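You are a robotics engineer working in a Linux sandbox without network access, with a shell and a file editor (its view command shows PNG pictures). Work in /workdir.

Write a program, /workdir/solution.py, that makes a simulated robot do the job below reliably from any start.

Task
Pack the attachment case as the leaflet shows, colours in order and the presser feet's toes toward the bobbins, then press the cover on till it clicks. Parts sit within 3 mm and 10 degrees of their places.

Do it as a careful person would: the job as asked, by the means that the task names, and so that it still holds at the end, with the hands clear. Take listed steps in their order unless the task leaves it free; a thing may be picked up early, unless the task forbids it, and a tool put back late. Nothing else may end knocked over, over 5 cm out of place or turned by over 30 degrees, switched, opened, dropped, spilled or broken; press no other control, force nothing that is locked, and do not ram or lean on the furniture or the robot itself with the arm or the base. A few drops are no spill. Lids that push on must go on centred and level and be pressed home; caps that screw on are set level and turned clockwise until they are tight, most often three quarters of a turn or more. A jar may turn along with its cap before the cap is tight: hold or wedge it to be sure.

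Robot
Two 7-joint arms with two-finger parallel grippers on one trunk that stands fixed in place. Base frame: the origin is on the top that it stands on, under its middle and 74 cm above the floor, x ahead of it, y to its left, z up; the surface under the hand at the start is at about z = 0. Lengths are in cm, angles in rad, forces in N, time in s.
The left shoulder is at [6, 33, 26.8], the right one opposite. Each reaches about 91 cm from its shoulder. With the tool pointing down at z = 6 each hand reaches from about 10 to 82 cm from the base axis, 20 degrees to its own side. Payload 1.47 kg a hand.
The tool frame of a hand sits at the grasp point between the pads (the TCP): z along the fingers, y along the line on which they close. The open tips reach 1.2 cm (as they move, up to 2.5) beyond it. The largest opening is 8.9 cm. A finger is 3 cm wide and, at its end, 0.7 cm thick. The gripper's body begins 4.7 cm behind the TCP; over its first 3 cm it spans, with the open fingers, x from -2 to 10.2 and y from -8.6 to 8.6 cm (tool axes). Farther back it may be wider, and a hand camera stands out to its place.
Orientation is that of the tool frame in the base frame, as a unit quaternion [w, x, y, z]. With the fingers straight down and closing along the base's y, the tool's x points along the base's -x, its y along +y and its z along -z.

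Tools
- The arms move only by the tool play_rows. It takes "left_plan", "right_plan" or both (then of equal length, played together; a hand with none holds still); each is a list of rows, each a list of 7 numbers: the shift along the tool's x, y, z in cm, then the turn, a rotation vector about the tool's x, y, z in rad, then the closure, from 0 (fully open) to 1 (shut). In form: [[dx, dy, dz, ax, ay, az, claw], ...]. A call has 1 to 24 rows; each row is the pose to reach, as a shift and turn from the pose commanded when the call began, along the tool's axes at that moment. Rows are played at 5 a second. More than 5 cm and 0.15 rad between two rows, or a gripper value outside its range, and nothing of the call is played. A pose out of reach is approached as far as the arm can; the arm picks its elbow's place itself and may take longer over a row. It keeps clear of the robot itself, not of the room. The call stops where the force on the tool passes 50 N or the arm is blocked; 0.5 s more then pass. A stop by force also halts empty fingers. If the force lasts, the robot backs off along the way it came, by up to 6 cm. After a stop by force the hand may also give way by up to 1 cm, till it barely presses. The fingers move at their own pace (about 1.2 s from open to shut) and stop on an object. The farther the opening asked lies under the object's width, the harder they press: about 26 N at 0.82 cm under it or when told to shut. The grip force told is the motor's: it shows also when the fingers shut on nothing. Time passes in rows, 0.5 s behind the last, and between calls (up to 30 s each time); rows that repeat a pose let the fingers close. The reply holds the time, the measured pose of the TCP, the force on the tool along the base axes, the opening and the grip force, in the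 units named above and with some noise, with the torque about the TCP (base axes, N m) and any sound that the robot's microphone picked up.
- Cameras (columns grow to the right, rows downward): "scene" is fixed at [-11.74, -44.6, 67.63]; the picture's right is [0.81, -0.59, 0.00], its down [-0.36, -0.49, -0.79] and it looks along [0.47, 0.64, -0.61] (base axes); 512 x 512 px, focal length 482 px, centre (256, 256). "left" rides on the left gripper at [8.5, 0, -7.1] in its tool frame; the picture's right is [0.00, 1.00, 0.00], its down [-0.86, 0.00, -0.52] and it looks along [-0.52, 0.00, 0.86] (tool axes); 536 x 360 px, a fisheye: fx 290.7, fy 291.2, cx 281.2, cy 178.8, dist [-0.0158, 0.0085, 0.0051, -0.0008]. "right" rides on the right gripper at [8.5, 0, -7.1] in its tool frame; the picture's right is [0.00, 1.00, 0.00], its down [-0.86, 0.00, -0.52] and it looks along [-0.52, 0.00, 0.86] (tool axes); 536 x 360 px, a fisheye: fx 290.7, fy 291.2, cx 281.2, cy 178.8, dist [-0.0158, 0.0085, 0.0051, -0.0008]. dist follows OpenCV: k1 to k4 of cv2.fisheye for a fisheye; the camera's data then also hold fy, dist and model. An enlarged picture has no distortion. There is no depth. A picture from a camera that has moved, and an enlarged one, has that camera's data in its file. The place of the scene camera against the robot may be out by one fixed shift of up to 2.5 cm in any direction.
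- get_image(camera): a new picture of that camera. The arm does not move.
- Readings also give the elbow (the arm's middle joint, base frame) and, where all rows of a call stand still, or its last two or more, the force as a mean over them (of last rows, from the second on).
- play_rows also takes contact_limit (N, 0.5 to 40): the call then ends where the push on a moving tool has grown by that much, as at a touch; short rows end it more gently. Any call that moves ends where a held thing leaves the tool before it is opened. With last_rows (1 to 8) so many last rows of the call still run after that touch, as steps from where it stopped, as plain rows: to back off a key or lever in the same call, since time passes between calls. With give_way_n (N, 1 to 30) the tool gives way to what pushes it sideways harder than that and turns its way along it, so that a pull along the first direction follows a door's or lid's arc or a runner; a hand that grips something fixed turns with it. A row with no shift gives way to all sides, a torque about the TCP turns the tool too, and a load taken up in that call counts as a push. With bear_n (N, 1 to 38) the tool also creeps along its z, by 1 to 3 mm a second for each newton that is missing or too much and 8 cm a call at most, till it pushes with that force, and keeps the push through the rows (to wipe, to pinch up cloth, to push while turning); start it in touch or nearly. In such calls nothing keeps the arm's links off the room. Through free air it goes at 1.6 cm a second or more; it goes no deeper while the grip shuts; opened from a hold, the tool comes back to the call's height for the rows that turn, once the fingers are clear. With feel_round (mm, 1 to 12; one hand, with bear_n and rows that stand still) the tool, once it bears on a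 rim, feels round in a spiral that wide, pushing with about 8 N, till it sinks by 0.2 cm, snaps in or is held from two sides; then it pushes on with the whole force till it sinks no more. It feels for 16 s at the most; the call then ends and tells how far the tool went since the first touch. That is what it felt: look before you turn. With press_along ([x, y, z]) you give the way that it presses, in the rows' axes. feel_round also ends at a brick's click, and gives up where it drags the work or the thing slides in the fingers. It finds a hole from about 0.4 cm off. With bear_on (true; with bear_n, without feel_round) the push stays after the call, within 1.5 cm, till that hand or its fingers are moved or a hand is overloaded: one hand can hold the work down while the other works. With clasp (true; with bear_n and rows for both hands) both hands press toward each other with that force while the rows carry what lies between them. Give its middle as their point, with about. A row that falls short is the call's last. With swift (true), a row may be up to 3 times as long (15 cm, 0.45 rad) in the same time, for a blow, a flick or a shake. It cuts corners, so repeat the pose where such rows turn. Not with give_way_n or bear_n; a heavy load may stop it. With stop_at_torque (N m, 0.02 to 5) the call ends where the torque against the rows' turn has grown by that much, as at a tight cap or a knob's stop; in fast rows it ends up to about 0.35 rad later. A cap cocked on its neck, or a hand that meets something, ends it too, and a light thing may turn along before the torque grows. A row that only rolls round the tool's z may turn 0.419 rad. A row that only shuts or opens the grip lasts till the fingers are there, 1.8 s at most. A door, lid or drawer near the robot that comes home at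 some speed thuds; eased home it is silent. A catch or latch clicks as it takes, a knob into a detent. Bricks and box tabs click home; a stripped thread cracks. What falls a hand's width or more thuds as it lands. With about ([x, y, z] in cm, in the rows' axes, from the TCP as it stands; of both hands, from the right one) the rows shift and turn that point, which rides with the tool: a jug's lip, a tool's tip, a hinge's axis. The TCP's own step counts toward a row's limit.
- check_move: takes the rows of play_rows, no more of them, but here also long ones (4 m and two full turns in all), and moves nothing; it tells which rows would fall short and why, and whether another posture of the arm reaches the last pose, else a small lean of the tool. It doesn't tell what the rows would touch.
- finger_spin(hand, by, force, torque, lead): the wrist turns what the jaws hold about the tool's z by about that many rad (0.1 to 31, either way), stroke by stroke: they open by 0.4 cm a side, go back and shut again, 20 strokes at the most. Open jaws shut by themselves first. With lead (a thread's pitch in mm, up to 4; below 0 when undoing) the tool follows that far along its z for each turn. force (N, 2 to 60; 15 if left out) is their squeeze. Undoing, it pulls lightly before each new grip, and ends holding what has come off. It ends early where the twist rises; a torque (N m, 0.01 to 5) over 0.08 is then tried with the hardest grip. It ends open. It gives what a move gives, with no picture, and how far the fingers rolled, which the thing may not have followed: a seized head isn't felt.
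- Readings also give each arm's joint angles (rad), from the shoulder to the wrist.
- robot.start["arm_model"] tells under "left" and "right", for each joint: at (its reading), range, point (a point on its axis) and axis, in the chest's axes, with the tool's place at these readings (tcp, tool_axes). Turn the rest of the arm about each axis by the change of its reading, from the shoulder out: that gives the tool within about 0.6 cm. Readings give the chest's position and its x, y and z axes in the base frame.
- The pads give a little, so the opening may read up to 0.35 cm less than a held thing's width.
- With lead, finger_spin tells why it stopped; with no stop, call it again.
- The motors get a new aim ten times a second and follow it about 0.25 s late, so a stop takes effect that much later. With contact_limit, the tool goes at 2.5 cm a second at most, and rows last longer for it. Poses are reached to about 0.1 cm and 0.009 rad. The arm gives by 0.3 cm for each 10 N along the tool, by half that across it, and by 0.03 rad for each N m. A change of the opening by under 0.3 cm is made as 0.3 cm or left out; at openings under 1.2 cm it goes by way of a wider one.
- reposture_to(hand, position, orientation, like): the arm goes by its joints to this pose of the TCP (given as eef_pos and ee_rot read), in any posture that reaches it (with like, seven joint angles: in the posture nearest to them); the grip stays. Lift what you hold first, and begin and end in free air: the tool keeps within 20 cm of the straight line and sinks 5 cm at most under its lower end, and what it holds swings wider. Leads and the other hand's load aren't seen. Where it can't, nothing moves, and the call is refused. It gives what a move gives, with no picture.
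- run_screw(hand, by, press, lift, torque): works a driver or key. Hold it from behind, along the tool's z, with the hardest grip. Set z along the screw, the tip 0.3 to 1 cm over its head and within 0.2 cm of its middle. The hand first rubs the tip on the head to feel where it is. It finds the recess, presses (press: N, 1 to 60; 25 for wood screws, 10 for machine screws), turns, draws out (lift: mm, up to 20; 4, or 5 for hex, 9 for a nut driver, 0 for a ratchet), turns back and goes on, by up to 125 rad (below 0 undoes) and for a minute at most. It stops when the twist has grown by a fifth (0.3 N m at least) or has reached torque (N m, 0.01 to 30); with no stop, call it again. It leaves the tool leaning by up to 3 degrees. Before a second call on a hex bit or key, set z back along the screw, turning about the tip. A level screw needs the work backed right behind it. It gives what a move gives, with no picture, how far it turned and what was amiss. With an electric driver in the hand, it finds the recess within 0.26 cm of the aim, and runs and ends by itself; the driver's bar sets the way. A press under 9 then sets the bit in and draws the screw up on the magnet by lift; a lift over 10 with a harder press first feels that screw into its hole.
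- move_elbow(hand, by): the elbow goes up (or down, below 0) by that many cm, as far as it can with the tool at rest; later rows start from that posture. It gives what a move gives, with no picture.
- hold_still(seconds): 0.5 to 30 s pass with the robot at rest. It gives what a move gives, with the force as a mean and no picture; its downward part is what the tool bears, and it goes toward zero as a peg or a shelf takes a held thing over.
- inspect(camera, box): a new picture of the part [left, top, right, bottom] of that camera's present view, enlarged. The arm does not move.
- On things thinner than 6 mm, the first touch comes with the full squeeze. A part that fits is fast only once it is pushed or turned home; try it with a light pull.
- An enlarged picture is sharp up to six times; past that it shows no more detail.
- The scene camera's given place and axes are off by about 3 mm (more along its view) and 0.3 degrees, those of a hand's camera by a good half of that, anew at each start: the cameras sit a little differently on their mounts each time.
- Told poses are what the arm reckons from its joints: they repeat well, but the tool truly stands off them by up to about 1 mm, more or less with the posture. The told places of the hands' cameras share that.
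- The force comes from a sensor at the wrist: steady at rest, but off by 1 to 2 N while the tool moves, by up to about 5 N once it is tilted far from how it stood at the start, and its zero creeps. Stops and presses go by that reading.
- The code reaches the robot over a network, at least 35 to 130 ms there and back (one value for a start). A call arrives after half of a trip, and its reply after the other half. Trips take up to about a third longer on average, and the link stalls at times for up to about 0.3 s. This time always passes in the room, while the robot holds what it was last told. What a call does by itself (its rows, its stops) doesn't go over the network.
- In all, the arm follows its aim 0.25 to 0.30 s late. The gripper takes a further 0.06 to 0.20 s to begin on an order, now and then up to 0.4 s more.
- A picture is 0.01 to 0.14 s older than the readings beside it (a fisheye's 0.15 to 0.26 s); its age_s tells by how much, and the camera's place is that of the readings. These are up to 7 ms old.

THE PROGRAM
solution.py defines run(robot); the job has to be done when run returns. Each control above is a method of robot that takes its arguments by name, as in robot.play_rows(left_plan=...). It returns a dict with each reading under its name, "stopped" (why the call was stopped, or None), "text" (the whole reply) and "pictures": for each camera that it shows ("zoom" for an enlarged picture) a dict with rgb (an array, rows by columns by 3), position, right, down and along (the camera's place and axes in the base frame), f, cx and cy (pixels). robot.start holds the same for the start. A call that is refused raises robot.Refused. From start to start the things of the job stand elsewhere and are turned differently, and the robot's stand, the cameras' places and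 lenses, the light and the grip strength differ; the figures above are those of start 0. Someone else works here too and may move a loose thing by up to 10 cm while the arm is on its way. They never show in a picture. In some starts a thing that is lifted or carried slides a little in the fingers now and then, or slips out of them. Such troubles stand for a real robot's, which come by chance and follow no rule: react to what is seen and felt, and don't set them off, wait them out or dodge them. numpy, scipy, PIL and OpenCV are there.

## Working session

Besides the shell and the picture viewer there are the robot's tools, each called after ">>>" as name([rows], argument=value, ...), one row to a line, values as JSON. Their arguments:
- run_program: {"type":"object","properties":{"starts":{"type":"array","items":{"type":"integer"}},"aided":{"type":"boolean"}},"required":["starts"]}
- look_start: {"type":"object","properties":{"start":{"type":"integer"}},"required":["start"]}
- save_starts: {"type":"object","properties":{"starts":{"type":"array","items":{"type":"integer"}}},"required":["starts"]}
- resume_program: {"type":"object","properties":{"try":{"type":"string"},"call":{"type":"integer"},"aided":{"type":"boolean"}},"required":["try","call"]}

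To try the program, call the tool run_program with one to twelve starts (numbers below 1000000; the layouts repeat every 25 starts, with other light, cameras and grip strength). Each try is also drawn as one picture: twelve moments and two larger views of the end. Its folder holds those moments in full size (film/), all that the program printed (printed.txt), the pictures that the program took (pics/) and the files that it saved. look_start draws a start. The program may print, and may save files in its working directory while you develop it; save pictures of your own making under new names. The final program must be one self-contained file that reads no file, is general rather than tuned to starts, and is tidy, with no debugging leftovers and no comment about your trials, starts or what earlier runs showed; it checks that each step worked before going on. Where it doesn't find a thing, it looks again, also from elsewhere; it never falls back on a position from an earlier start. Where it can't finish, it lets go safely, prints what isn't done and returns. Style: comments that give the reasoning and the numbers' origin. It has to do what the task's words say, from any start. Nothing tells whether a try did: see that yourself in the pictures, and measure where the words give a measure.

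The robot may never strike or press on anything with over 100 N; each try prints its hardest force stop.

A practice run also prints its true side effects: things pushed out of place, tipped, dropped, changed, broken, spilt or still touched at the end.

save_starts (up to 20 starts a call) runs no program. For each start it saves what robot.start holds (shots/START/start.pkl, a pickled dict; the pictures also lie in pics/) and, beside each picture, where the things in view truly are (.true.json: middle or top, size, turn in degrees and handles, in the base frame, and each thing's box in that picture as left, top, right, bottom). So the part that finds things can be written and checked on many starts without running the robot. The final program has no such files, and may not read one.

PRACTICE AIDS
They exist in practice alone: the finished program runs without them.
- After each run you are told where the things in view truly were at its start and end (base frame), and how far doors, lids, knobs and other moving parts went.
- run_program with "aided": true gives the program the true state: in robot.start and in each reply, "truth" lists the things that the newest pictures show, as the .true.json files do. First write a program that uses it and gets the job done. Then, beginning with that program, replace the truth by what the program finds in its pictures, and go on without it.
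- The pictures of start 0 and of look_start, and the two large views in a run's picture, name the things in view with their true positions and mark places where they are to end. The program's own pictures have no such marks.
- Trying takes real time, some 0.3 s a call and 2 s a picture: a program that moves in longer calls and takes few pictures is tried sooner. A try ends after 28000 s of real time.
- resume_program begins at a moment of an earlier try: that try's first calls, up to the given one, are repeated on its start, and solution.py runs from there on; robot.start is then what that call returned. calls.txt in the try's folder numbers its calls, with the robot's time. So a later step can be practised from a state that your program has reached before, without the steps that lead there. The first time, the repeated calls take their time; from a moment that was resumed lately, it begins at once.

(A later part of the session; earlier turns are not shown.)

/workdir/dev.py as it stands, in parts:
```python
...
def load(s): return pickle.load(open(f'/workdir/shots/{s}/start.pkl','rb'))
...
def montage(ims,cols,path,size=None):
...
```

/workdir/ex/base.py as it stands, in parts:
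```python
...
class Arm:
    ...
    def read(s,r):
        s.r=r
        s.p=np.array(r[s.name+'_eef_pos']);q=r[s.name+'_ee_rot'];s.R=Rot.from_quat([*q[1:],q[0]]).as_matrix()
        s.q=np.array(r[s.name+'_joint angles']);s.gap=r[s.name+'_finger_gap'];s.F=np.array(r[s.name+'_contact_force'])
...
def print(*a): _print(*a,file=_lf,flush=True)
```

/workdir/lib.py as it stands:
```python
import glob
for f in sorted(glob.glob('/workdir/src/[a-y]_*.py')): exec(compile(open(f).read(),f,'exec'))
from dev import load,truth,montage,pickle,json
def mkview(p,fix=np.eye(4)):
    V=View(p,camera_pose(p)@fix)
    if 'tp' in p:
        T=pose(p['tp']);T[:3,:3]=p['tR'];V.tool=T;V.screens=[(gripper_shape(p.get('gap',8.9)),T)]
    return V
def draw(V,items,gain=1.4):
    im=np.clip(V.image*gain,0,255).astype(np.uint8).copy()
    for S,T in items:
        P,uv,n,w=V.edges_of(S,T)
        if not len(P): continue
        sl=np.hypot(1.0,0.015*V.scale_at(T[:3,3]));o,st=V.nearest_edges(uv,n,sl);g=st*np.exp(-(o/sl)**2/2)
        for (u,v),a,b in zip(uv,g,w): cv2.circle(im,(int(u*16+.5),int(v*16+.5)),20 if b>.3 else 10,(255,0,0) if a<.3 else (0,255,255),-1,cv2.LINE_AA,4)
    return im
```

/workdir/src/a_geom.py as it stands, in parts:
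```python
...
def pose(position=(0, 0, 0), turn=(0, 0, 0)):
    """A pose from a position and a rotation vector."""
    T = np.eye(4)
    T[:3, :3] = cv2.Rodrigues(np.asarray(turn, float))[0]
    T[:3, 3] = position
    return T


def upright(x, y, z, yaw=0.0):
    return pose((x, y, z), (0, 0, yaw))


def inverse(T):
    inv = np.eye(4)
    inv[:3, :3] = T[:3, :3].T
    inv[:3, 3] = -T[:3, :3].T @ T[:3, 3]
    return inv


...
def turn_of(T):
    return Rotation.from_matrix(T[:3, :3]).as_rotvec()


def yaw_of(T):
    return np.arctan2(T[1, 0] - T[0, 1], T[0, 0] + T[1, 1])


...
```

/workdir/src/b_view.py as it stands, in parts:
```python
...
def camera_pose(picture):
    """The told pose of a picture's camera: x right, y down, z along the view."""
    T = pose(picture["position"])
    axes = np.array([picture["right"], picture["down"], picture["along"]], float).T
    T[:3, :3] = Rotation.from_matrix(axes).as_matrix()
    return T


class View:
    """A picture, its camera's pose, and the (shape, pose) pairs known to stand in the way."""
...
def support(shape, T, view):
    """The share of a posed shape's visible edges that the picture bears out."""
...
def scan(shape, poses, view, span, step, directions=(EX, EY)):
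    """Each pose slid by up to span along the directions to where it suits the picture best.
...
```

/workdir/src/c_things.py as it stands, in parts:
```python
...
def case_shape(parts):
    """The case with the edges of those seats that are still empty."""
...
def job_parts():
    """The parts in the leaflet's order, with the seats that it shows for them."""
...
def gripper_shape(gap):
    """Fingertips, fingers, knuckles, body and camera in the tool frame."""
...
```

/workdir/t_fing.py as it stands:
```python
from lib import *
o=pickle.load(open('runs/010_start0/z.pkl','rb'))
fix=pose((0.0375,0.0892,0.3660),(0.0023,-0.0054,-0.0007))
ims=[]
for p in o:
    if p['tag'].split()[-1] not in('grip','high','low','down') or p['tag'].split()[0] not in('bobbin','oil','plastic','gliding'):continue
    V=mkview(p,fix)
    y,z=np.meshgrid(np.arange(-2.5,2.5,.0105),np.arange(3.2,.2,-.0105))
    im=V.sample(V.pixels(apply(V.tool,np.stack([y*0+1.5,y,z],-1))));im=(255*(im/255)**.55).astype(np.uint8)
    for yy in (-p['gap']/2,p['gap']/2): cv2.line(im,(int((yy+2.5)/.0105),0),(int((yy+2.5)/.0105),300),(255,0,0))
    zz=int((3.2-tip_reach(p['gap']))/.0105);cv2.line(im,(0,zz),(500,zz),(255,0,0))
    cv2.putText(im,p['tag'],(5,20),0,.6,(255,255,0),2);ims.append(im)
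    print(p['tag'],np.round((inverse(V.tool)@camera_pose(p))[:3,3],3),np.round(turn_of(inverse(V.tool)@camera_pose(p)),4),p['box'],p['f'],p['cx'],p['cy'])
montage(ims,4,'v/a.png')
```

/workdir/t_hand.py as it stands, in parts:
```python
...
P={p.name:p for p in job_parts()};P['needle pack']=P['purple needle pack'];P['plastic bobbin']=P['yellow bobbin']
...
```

View /workdir/v/a.png

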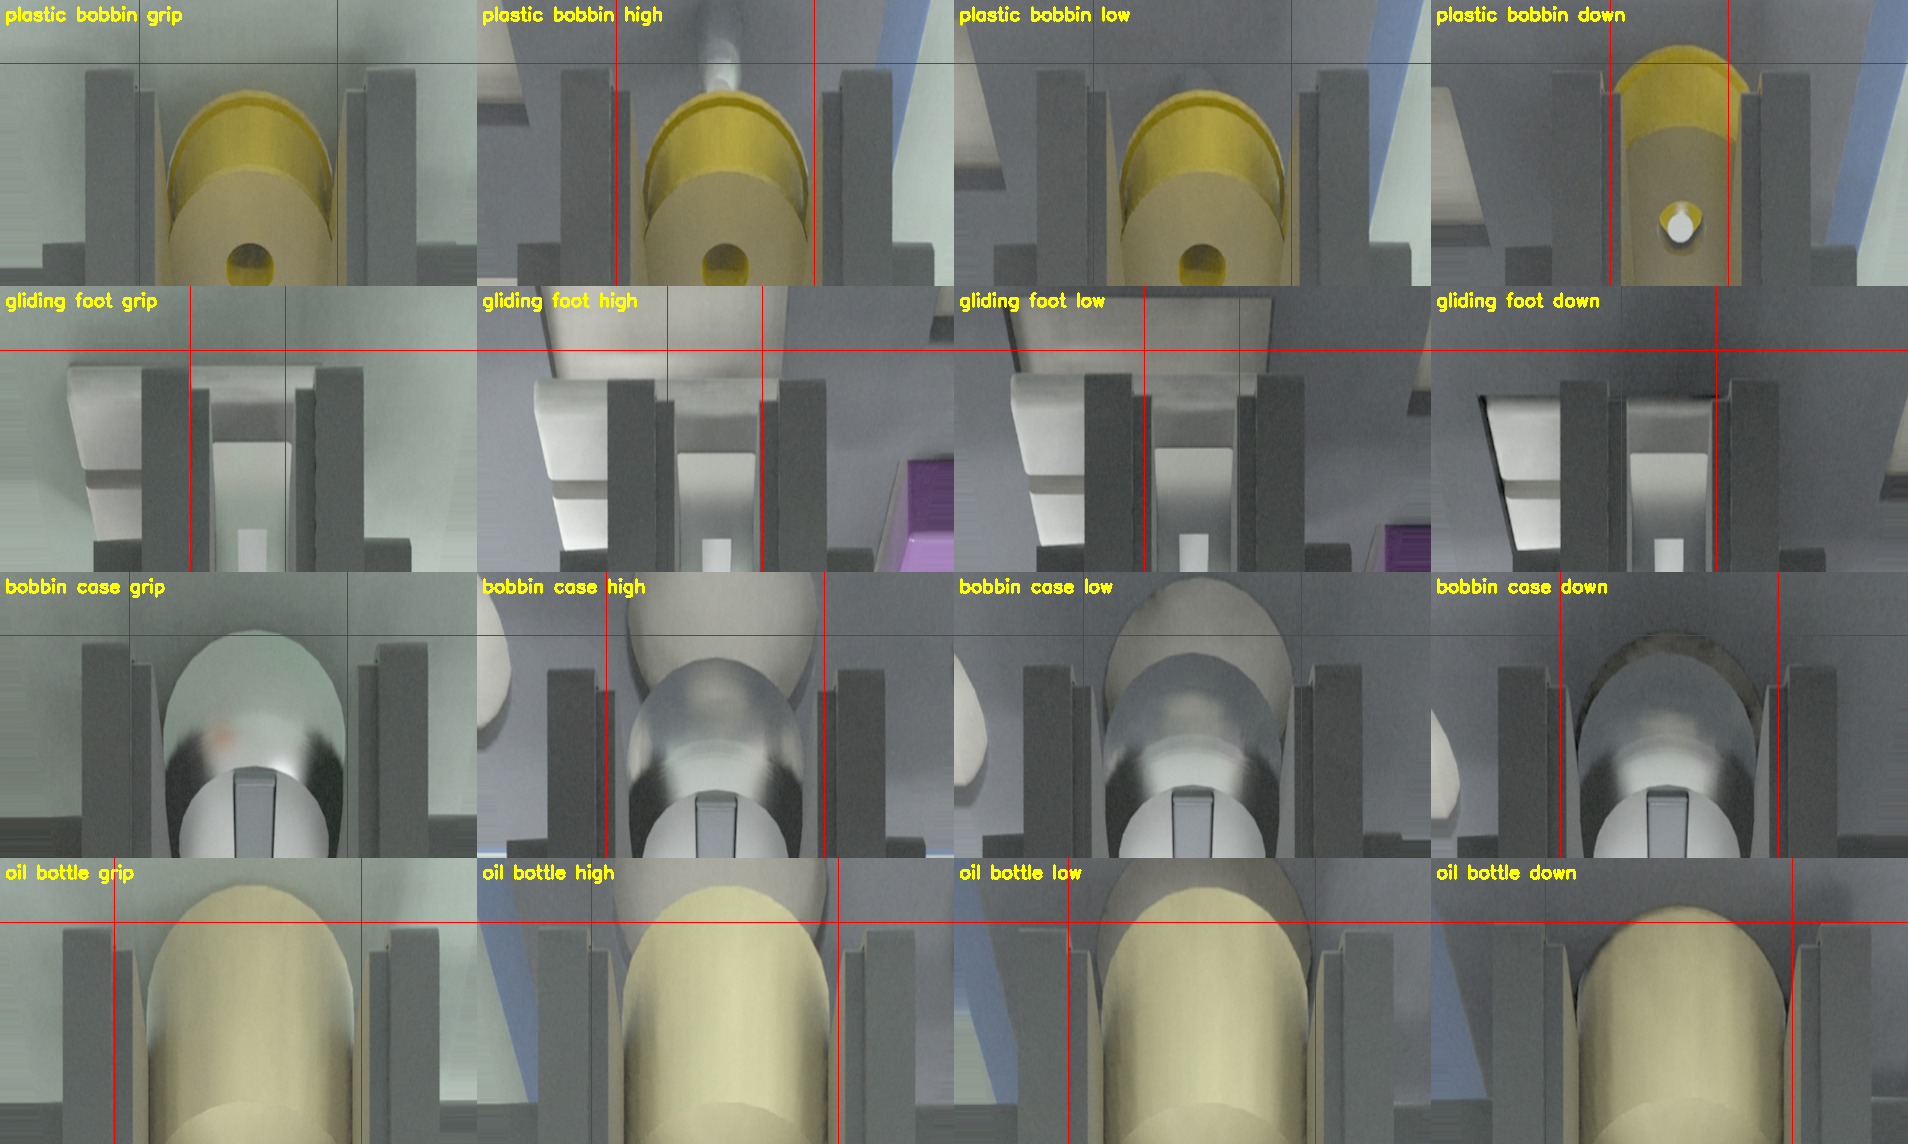

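```bash
cd /workdir; cat > t_off.py <<'E'
from lib import *
for f in ('runs/010_start0/z.pkl','runs/005_start0/z.pkl','runs/006_start8/z.pkl','runs/006_start11/z.pkl','runs/006_start20/z.pkl'):
    o=pickle.load(open(f,'rb'))
    a=0.5428
    M=pose((8.5,0,-7.1));M[:3,:3]=np.array([[0,1,0],[-np.cos(a),0,-np.sin(a)],[-np.sin(a),0,np.cos(a)]]).T
    D=[];E=[]
    for p in o:
        T=pose(p['tp']);T[:3,:3]=p['tR'];C=camera_pose(p)
        D.append([*(C[:3,3]-(T@M)[:3,3]),*turn_of(C@inverse(T@M))]);e=inverse(T@M)@C;E.append([*e[:3,3],*turn_of(e)])
    print(f,len(o));print(' world',np.round(np.mean(D,0),4),np.round(np.std(D,0),4));print(' cam  ',np.round(np.mean(E,0),4),np.round(np.std(E,0),4))
for s in range(8):
    st=load(s)
    for h in('left','right'):
        p=st['pictures'][h];q=st[h+'_ee_rot'];T=pose(st[h+'_eef_pos']);T[:3,:3]=Rotation.from_quat([*q[1:],q[0]]).as_matrix();C=camera_pose(p)
        print(s,h,np.round(C[:3,3]-(T@M)[:3,3],2),np.round(turn_of(C@inverse(T@M)),4),p['f'],p['cx'],p['cy'])
E
python t_off.py
```

```text
runs/010_start0/z.pkl 59
 world [-0.0483 -0.0754  0.0008 -0.0005  0.0014  0.001 ] [0.0164 0.017  0.0148 0.001  0.001  0.0007]
 cam   [ 0.0298  0.0043  0.0014 -0.0009  0.0008 -0.0007] [0.0545 0.06   0.0364 0.0012 0.0011 0.0009]
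runs/005_start0/z.pkl 12
 world [-0.0819 -0.0662  0.0125 -0.0001  0.0006  0.0015] [0.0279 0.0149 0.0175 0.0013 0.0005 0.0006]
 cam   [-0.071  -0.0516 -0.0194  0.0005  0.0003 -0.0018] [0.0165 0.0638 0.011  0.0008 0.0006 0.0007]
runs/006_start8/z.pkl 12
 world [ 0.0286 -0.0119 -0.0793 -0.001  -0.0012  0.0013] [0.0214 0.0164 0.0124 0.0007 0.0009 0.0006]
 cam   [-0.0043 -0.0409  0.0641 -0.0005  0.0003 -0.0012] [0.0307 0.0305 0.0217 0.0013 0.0012 0.0008]
runs/006_start11/z.pkl 18
 world [ 0.0222  0.0234 -0.0841 -0.0007  0.     -0.0004] [0.0131 0.0146 0.0126 0.0008 0.0008 0.0008]
 cam   [-0.0004 -0.0418  0.0677 -0.0005 -0.0003  0.0004] [0.0272 0.0354 0.0181 0.0007 0.0009 0.0008]
runs/006_start20/z.pkl 24
 world [ 0.0266 -0.0139 -0.0836  0.0005 -0.0005 -0.0004] [0.0188 0.02   0.0135 0.0008 0.001  0.0007]
 cam   [-0.0063 -0.0437  0.0698 -0.0007  0.      0.0003] [0.0283 0.0301 0.0172 0.001  0.0008 0.0007]
0 left [-0.05 -0.05  0.01] [-0.0009 -0.0001  0.0012] 290.7 281.2 178.8
0 right [-0.06 -0.03 -0.09] [-0.     -0.0003  0.0017] 290.7 281.2 178.8
1 left [-0.09  0.04 -0.01] [ 0.0008 -0.0013 -0.0016] 290.7 281.2 178.8
1 right [-0.03  0.02 -0.06] [ 0.0007 -0.0008 -0.0002] 290.7 281.2 178.8
2 left [ 0.11 -0.08  0.03] [ 0.001  -0.0015 -0.0003] 290.7 281.2 178.8
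2 right [ 0.04 -0.02 -0.08] [ 0.0012 -0.0017  0.0002] 290.7 281.2 178.8
3 left [0.02 0.06 0.  ] [-0.001  -0.0003  0.0001] 290.7 281.2 178.8
3 right [ 0.04  0.03 -0.05] [ 0.0005  0.0006 -0.0004] 290.7 281.2 178.8
4 left [-0.09 -0.11  0.01] [-0.0003 -0.0004 -0.0011] 290.7 281.2 178.8
4 right [-0.03 -0.04 -0.08] [ 0.0006  0.     -0.0018] 290.7 281.2 178.8
5 left [-0.13  0.01  0.04] [ 0.0002 -0.0013  0.0006] 290.7 281.2 178.8
5 right [-0.04  0.   -0.1 ] [ 0.0014 -0.0005 -0.0005] 290.7 281.2 178.8
6 left [ 0.1  -0.03 -0.01] [-0.0003 -0.0011  0.0001] 290.7 281.2 178.8
6 right [ 0.01 -0.01 -0.08] [-0.0003 -0.0012  0.0003] 290.7 281.2 178.8
7 left [-0.04  0.13  0.01] [ 0.0003 -0.0029  0.0005] 290.7 281.2 178.8
7 right [-0.02  0.04 -0.09] [ 0.001  -0.003  -0.0004] 290.7 281.2 178.8
```

```bash
cd /workdir; python - <<'E'
s=open('lib.py').read()
i=s.index('def mkview');j=s.index('def draw')
s=s[:i]+'''_a=0.5428
M0=pose((8.5,0,-7.1));M0[:3,:3]=np.array([[0,1,0],[-np.cos(_a),0,-np.sin(_a)],[-np.sin(_a),0,np.cos(_a)]]).T
def mkview(p,fix=np.eye(4)):
    T=pose(p['tp']);T[:3,:3]=p['tR']
    V=View(p,T@M0@fix,[(gripper_shape(p.get('gap',8.9)),T)]);V.tool=T
    return V
'''+s[j:]
open('lib.py','w').write(s)
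E
cat > t_cal.py <<'E'
from lib import *
import time
def calib(S):
    def res(x):
        M=M0@pose(x[:3],x[3:6]);C=upright(*x[6:10]);r=[x[:3]/.4,x[3:6]/.004,[x[8]/.05]]
        for T,seen in S:
            D=inverse(C)@T@M@seen;r+=[D[:3,3]/.025,turn_of(D)/.0025]
        return np.concatenate(r)
    C=S[0][0]@M0@S[0][1]
    s=least_squares(res,[0]*6+[*C[:2,3],0,yaw_of(C)],loss='soft_l1');print(np.round(s.x,4),np.round(s.fun[7:].reshape(-1,6).std(0),2));return s.x
parts=job_parts()
for f in('runs/005_start0/z.pkl','runs/010_start0/z.pkl'):
    o=pickle.load(open(f,'rb'));S=[]
    if '010' in f:o=[p for p in o if p['tag'].endswith('wide') or p['tag']=='all']
    for p in o:
        V=mkview(p);t0=time.time();sh=case_shape(parts)
        T=scan(sh,[upright(36,23.5,-.3,-PI/2)],V,1,.15)[0][1]
        T=fit(sh,T,V,[1,1,1,.03,.03,.05],.3);print(p['tag'],p['rgb'].shape,round(p['f']),np.round(T[:3,3],2),np.round(turn_of(T@pose(turn=(0,0,PI/2))),4),round(support(sh,T,V),2),round(time.time()-t0,2))
        if p['f']<500:S.append((V.tool,inverse(V.camera)@T))
    x=calib(S);calib(S[:3])
E
python t_cal.py
```

```text
case (360, 536, 3) 291 [35.87 23.56  0.3 ] [ 0.0029 -0.0066 -0.0015] 0.86 0.06
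case (536, 536, 3) 442 [35.83 23.59  0.29] [ 0.0028 -0.0039 -0.0012] 0.85 0.06
case (536, 536, 3) 387 [36.   23.61  0.34] [-0.0004  0.0012 -0.0021] 0.88 0.06
caseq (536, 536, 3) 960 [36.04 23.6   0.37] [-0.0024 -0.0044 -0.0013] 0.86 0.05
caseq (536, 536, 3) 957 [36.03 23.57  0.35] [ 0.0004 -0.0018 -0.003 ] 0.89 0.05
caseq (536, 536, 3) 960 [36.03 23.58  0.36] [-0.0049  0.0005 -0.0031] 0.83 0.05
caseq (536, 536, 3) 958 [36.05 23.57  0.32] [ 0.0035 -0.004  -0.0028] 0.87 0.05
case (536, 536, 3) 439 [35.97 23.67  0.29] [-0.0009 -0.0035  0.0002] 0.87 0.06
case (536, 536, 3) 436 [36.12 23.68  0.27] [-0.0013 -0.0037 -0.0001] 0.86 0.06
case (536, 536, 3) 438 [36.1  23.66  0.27] [-0.0033 -0.0032 -0.0023] 0.85 0.06
casefront (536, 536, 3) 897 [35.78 23.63  0.29] [ 0.0043 -0.0026 -0.0018] 0.81 0.05
casefront (536, 536, 3) 888 [35.75 23.66  0.29] [ 0.005  -0.0022 -0.0005] 0.86 0.05
[-7.03000e-02  1.03300e-01  3.27200e-01  3.00000e-03 -1.00000e-03
 -3.00000e-03  3.60395e+01  2.34879e+01  9.90000e-03 -1.56970e+00] [0.64 0.63 0.66 0.93 0.35 0.35]
[ 3.50000e-03  6.75000e-02  3.24300e-01  2.90000e-03 -6.00000e-04
 -2.60000e-03  3.60092e+01  2.35722e+01  1.53000e-02 -1.57020e+00] [0.85 0.68 0.07 1.3  0.39 0.05]
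needle pack wide (536, 536, 3) 201 [36.09 23.52  0.06] [-0.0296  0.0204 -0.0088] 0.49 0.05
plastic bobbin wide (536, 536, 3) 210 [36.23 23.66 -0.29] [ 0.0242 -0.0378  0.0147] 0.48 0.05
hemming foot wide (536, 536, 3) 207 [ 3.596e+01  2.381e+01 -3.000e-02] [-0.0005 -0.028   0.0019] 0.45 0.05
zip foot wide (536, 536, 3) 206 [35.62 22.91 -0.25] [-0.0308  0.0042  0.0163] 0.5 0.05
gliding foot wide (536, 536, 3) 206 [36.17 23.5   0.07] [-0.0128 -0.0175  0.0038] 0.58 0.04
bobbin case wide (536, 536, 3) 200 [36.11 23.51 -0.17] [-0.0427 -0.0039 -0.0032] 0.45 0.05
seam guide wide (536, 536, 3) 202 [35.91 23.55  0.07] [0.0094 0.0046 0.0064] 0.53 0.05
oil bottle wide (536, 536, 3) 201 [35.38 23.53 -0.27] [-0.0003  0.0179  0.0094] 0.47 0.04
all (536, 536, 3) 438 [35.99 23.42  0.36] [-0.0063  0.0026  0.0017] 0.74 0.05
[-6.65000e-02  1.00900e-01 -1.15900e-01  5.70000e-03 -2.40000e-03
  1.02000e-02  3.60146e+01  2.35613e+01  6.19000e-02 -1.57650e+00] [7.72 8.91 8.01 6.96 6.85 3.05]
[-3.88800e-01  2.76000e-01 -1.13800e-01  2.33000e-02  2.61000e-02
  2.30000e-03  3.61149e+01  2.36120e+01 -2.20000e-03 -1.55680e+00] [1.86 4.98 5.38 1.97 4.12 3.87]
```

```bash
cd /workdir; cat > t_cal2.py <<'E'
from lib import *
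np.set_printoptions(suppress=True,linewidth=200)
fix=pose((-0.07,0.103,0.327),(0.003,-0.001,-0.003))
parts=job_parts();P={p.name:p for p in parts};P['needle pack']=P['purple needle pack'];P['plastic bobbin']=P['yellow bobbin']
o=pickle.load(open('runs/010_start0/z.pkl','rb'));ims=[]
for p in o:
    if not p['tag'].endswith('wide'):continue
    V=mkview(p,fix);P[p['tag'][:-5]].packed=True;sh=case_shape(parts)
    T=fit(sh,upright(36.04,23.49,0,-PI/2),V,[1,1,1,.03,.03,.05],.25);print(p['tag'],p['rgb'].shape,round(p['f']),np.round(T[:3,3],3),np.round(turn_of(T@pose(turn=(0,0,PI/2))),4),round(support(sh,T,V),2))
    ims.append(draw(V,[(sh,T)]))
montage(ims,4,'v/a.png')
E
python t_cal2.py
sed -i 's/^fix=.*/fix=pose((-0.07,0.103,0.327),(0.003,-0.001,-0.003));np.set_printoptions(suppress=True,linewidth=200)/' t_hand.py t_fing.py; sed -i "s#v/a.png#v/b.png#" t_hand.py; python t_hand.py
```

```text
needle pack wide (536, 536, 3) 201 [36.025 23.477  0.022] [-0.0026  0.0014  0.0018] 0.82
plastic bobbin wide (536, 536, 3) 210 [36.009 23.547  0.028] [ 0.0003 -0.0032  0.0029] 0.88
hemming foot wide (536, 536, 3) 207 [35.974 23.513  0.026] [-0.0004  0.0007  0.0045] 0.89
zip foot wide (536, 536, 3) 206 [35.916 23.474  0.011] [-0.0043  0.0019  0.0029] 0.78
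gliding foot wide (536, 536, 3) 206 [35.989 23.476  0.012] [ 0.0014 -0.0016  0.0054] 0.85
bobbin case wide (536, 536, 3) 200 [35.965 23.482  0.031] [ 0.0007 -0.0008  0.0041] 0.83
seam guide wide (536, 536, 3) 202 [35.944 23.501  0.031] [ 0.0014 -0.0005  0.0036] 0.84
oil bottle wide (536, 536, 3) 201 [35.94  23.524  0.02 ] [-0.0007  0.002   0.0059] 0.77
needle pack | grip | [ 0.009 -0.007 -0.   ] [-0.    -0.001 -0.   ] s=0.81 | [ 0.027 -0.008 -0.026] [-0.    -0.004  0.   ] s=0.89 | 0.09
needle pack | high | [-0.032 -0.009 -0.   ] [0.    0.    0.003] s=0.86 | [ 0.013 -0.013 -0.057] [0.001 0.012 0.004] s=0.92 | 0.04
needle pack | low | [-0.031 -0.009 -0.   ] [ 0.    -0.     0.002] s=0.87 | [ 0.008 -0.011 -0.051] [0.001 0.01  0.003] s=0.91 | 0.04
plastic bobbin | grip | [-0.001 -0.004 -0.   ] [-0. -0. -0.] s=0.85 | [ 0.002 -0.004 -0.005] [-0.001 -0.001 -0.   ] s=0.86 | 0.1
plastic bobbin | high | [-0.003 -0.004 -0.   ] [-0. -0.  0.] s=0.88 | [-0.002 -0.002 -0.002] [-0.003 -0.002 -0.   ] s=0.88 | 0.05
plastic bobbin | low | [-0.004 -0.002 -0.   ] [-0. -0. -0.] s=0.88 | [ 0.014 -0.    -0.021] [-0.003 -0.001 -0.   ] s=0.89 | 0.04
hemming foot | grip | [-0.045 -0.01  -0.   ] [ 0.     0.    -0.002] s=0.82 | [ 0.009 -0.018 -0.071] [ 0.006 -0.011  0.001] s=0.85 | 0.11
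hemming foot | high | [ 0.083 -0.009  0.   ] [ 0.     0.    -0.001] s=0.76 | [-0.011 -0.009  0.138] [ 0.002 -0.009 -0.   ] s=0.86 | 0.06
hemming foot | low | [-0.131 -0.006  0.   ] [ 0. -0. -0.] s=0.66 | [-0.204 -0.013  0.097] [0.006 0.034 0.003] s=0.71 | 0.05
hemming foot | down | [ 0.088 -0.007  0.   ] [ 0.    -0.    -0.001] s=0.67 | [-0.006 -0.011  0.13 ] [ 0.004 -0.015 -0.002] s=0.85 | 0.05
zip foot | grip | [-0.126  0.     0.   ] [ 0.  0. -0.] s=0.71 | [-0.257  0.     0.121] [ 0.002  0.    -0.002] s=0.79 | 0.1
zip foot | high | [-0.126  0.    -0.   ] [ 0.     0.    -0.001] s=0.91 | [-0.098  0.    -0.029] [ 0.002 -0.001 -0.002] s=0.92 | 0.04
zip foot | low | [-0.13  0.   -0.  ] [ 0.    -0.    -0.001] s=0.90 | [-0.138  0.     0.007] [ 0.001 -0.002 -0.002] s=0.88 | 0.05
zip foot | down | [-0.134  0.    -0.   ] [ 0. -0. -0.] s=0.84 | [-0.042  0.    -0.087] [ 0.    -0.002 -0.001] s=0.91 | 0.04
gliding foot | grip | [-0.051  0.001 -0.   ] [0. 0. 0.] s=0.67 | [ 0.058 -0.003 -0.143] [ 0.004 -0.001  0.   ] s=0.77 | 0.11
gliding foot | high | [-0.061 -0.001 -0.   ] [-0.     0.     0.002] s=0.76 | [ 0.043 -0.006 -0.123] [ 0.003 -0.006  0.   ] s=0.85 | 0.05
gliding foot | low | [-0.066 -0.003 -0.   ] [-0.     0.     0.001] s=0.75 | [ 0.056 -0.005 -0.151] [ 0.001 -0.023  0.001] s=0.85 | 0.05
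gliding foot | down | [-0.284 -0.005 -0.   ] [0.    0.    0.001] s=0.63 | [-0.112 -0.002 -0.207] [-0.003 -0.049  0.   ] s=0.69 | 0.05
bobbin case | grip | [-0.016 -0.008  0.   ] [-0.     0.     0.002] s=0.94 | [-0.032 -0.006  0.02 ] [-0.004  0.001  0.004] s=0.95 | 0.13
bobbin case | high | [-0.019 -0.006  0.   ] [-0.    -0.     0.002] s=0.91 | [-0.037 -0.003  0.02 ] [-0.004 -0.002  0.004] s=0.91 | 0.06
bobbin case | low | [-0.018 -0.005  0.   ] [-0.     0.     0.002] s=0.91 | [-0.035 -0.002  0.02 ] [-0.004  0.     0.003] s=0.92 | 0.05
bobbin case | down | [-0.016 -0.004 -0.   ] [-0.    -0.     0.002] s=0.91 | [-0.021 -0.002  0.   ] [-0.004 -0.008  0.004] s=0.93 | 0.05
seam guide | grip | [-0.071 -0.001  0.   ] [-0.  0.  0.] s=0.92 | [-0.117 -0.001  0.054] [-0.001 -0.017  0.001] s=0.94 | 0.09
seam guide | high | [-0.401 -0.021 -0.   ] [ 0. -0. -0.] s=0.59 | [-0.366 -0.021 -0.07 ] [ 0.    -0.029 -0.001] s=0.66 | 0.04
seam guide | low | [-0.064 -0.017 -0.   ] [-0.    -0.     0.001] s=0.79 | [-0.101 -0.021  0.02 ] [-0.001  0.023  0.001] s=0.79 | 0.05
seam guide | down | [-0.133  0.     0.   ] [-0.  0.  0.] s=0.63 | [-0.127 -0.003  0.027] [-0.001  0.046  0.001] s=0.85 | 0.04
oil bottle | grip | [-0.049 -0.006 -0.   ] [-0.     0.001  0.   ] s=0.81 | [-0.025 -0.003 -0.011] [-0.002  0.008  0.   ] s=0.88 | 0.13
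oil bottle | high | [-0.05  -0.007 -0.   ] [-0.     0.001  0.   ] s=0.80 | [-0.011 -0.004 -0.034] [-0.001  0.006  0.   ] s=0.87 | 0.06
oil bottle | low | [-0.05  -0.007 -0.   ] [-0.     0.001  0.   ] s=0.80 | [-0.012 -0.004 -0.031] [-0.002  0.006  0.   ] s=0.88 | 0.06
oil bottle | down | [-0.055 -0.009 -0.   ] [-0. -0.  0.] s=0.63 | [-0.022 -0.008 -0.032] [-0.001  0.     0.   ] s=0.64 | 0.06
```

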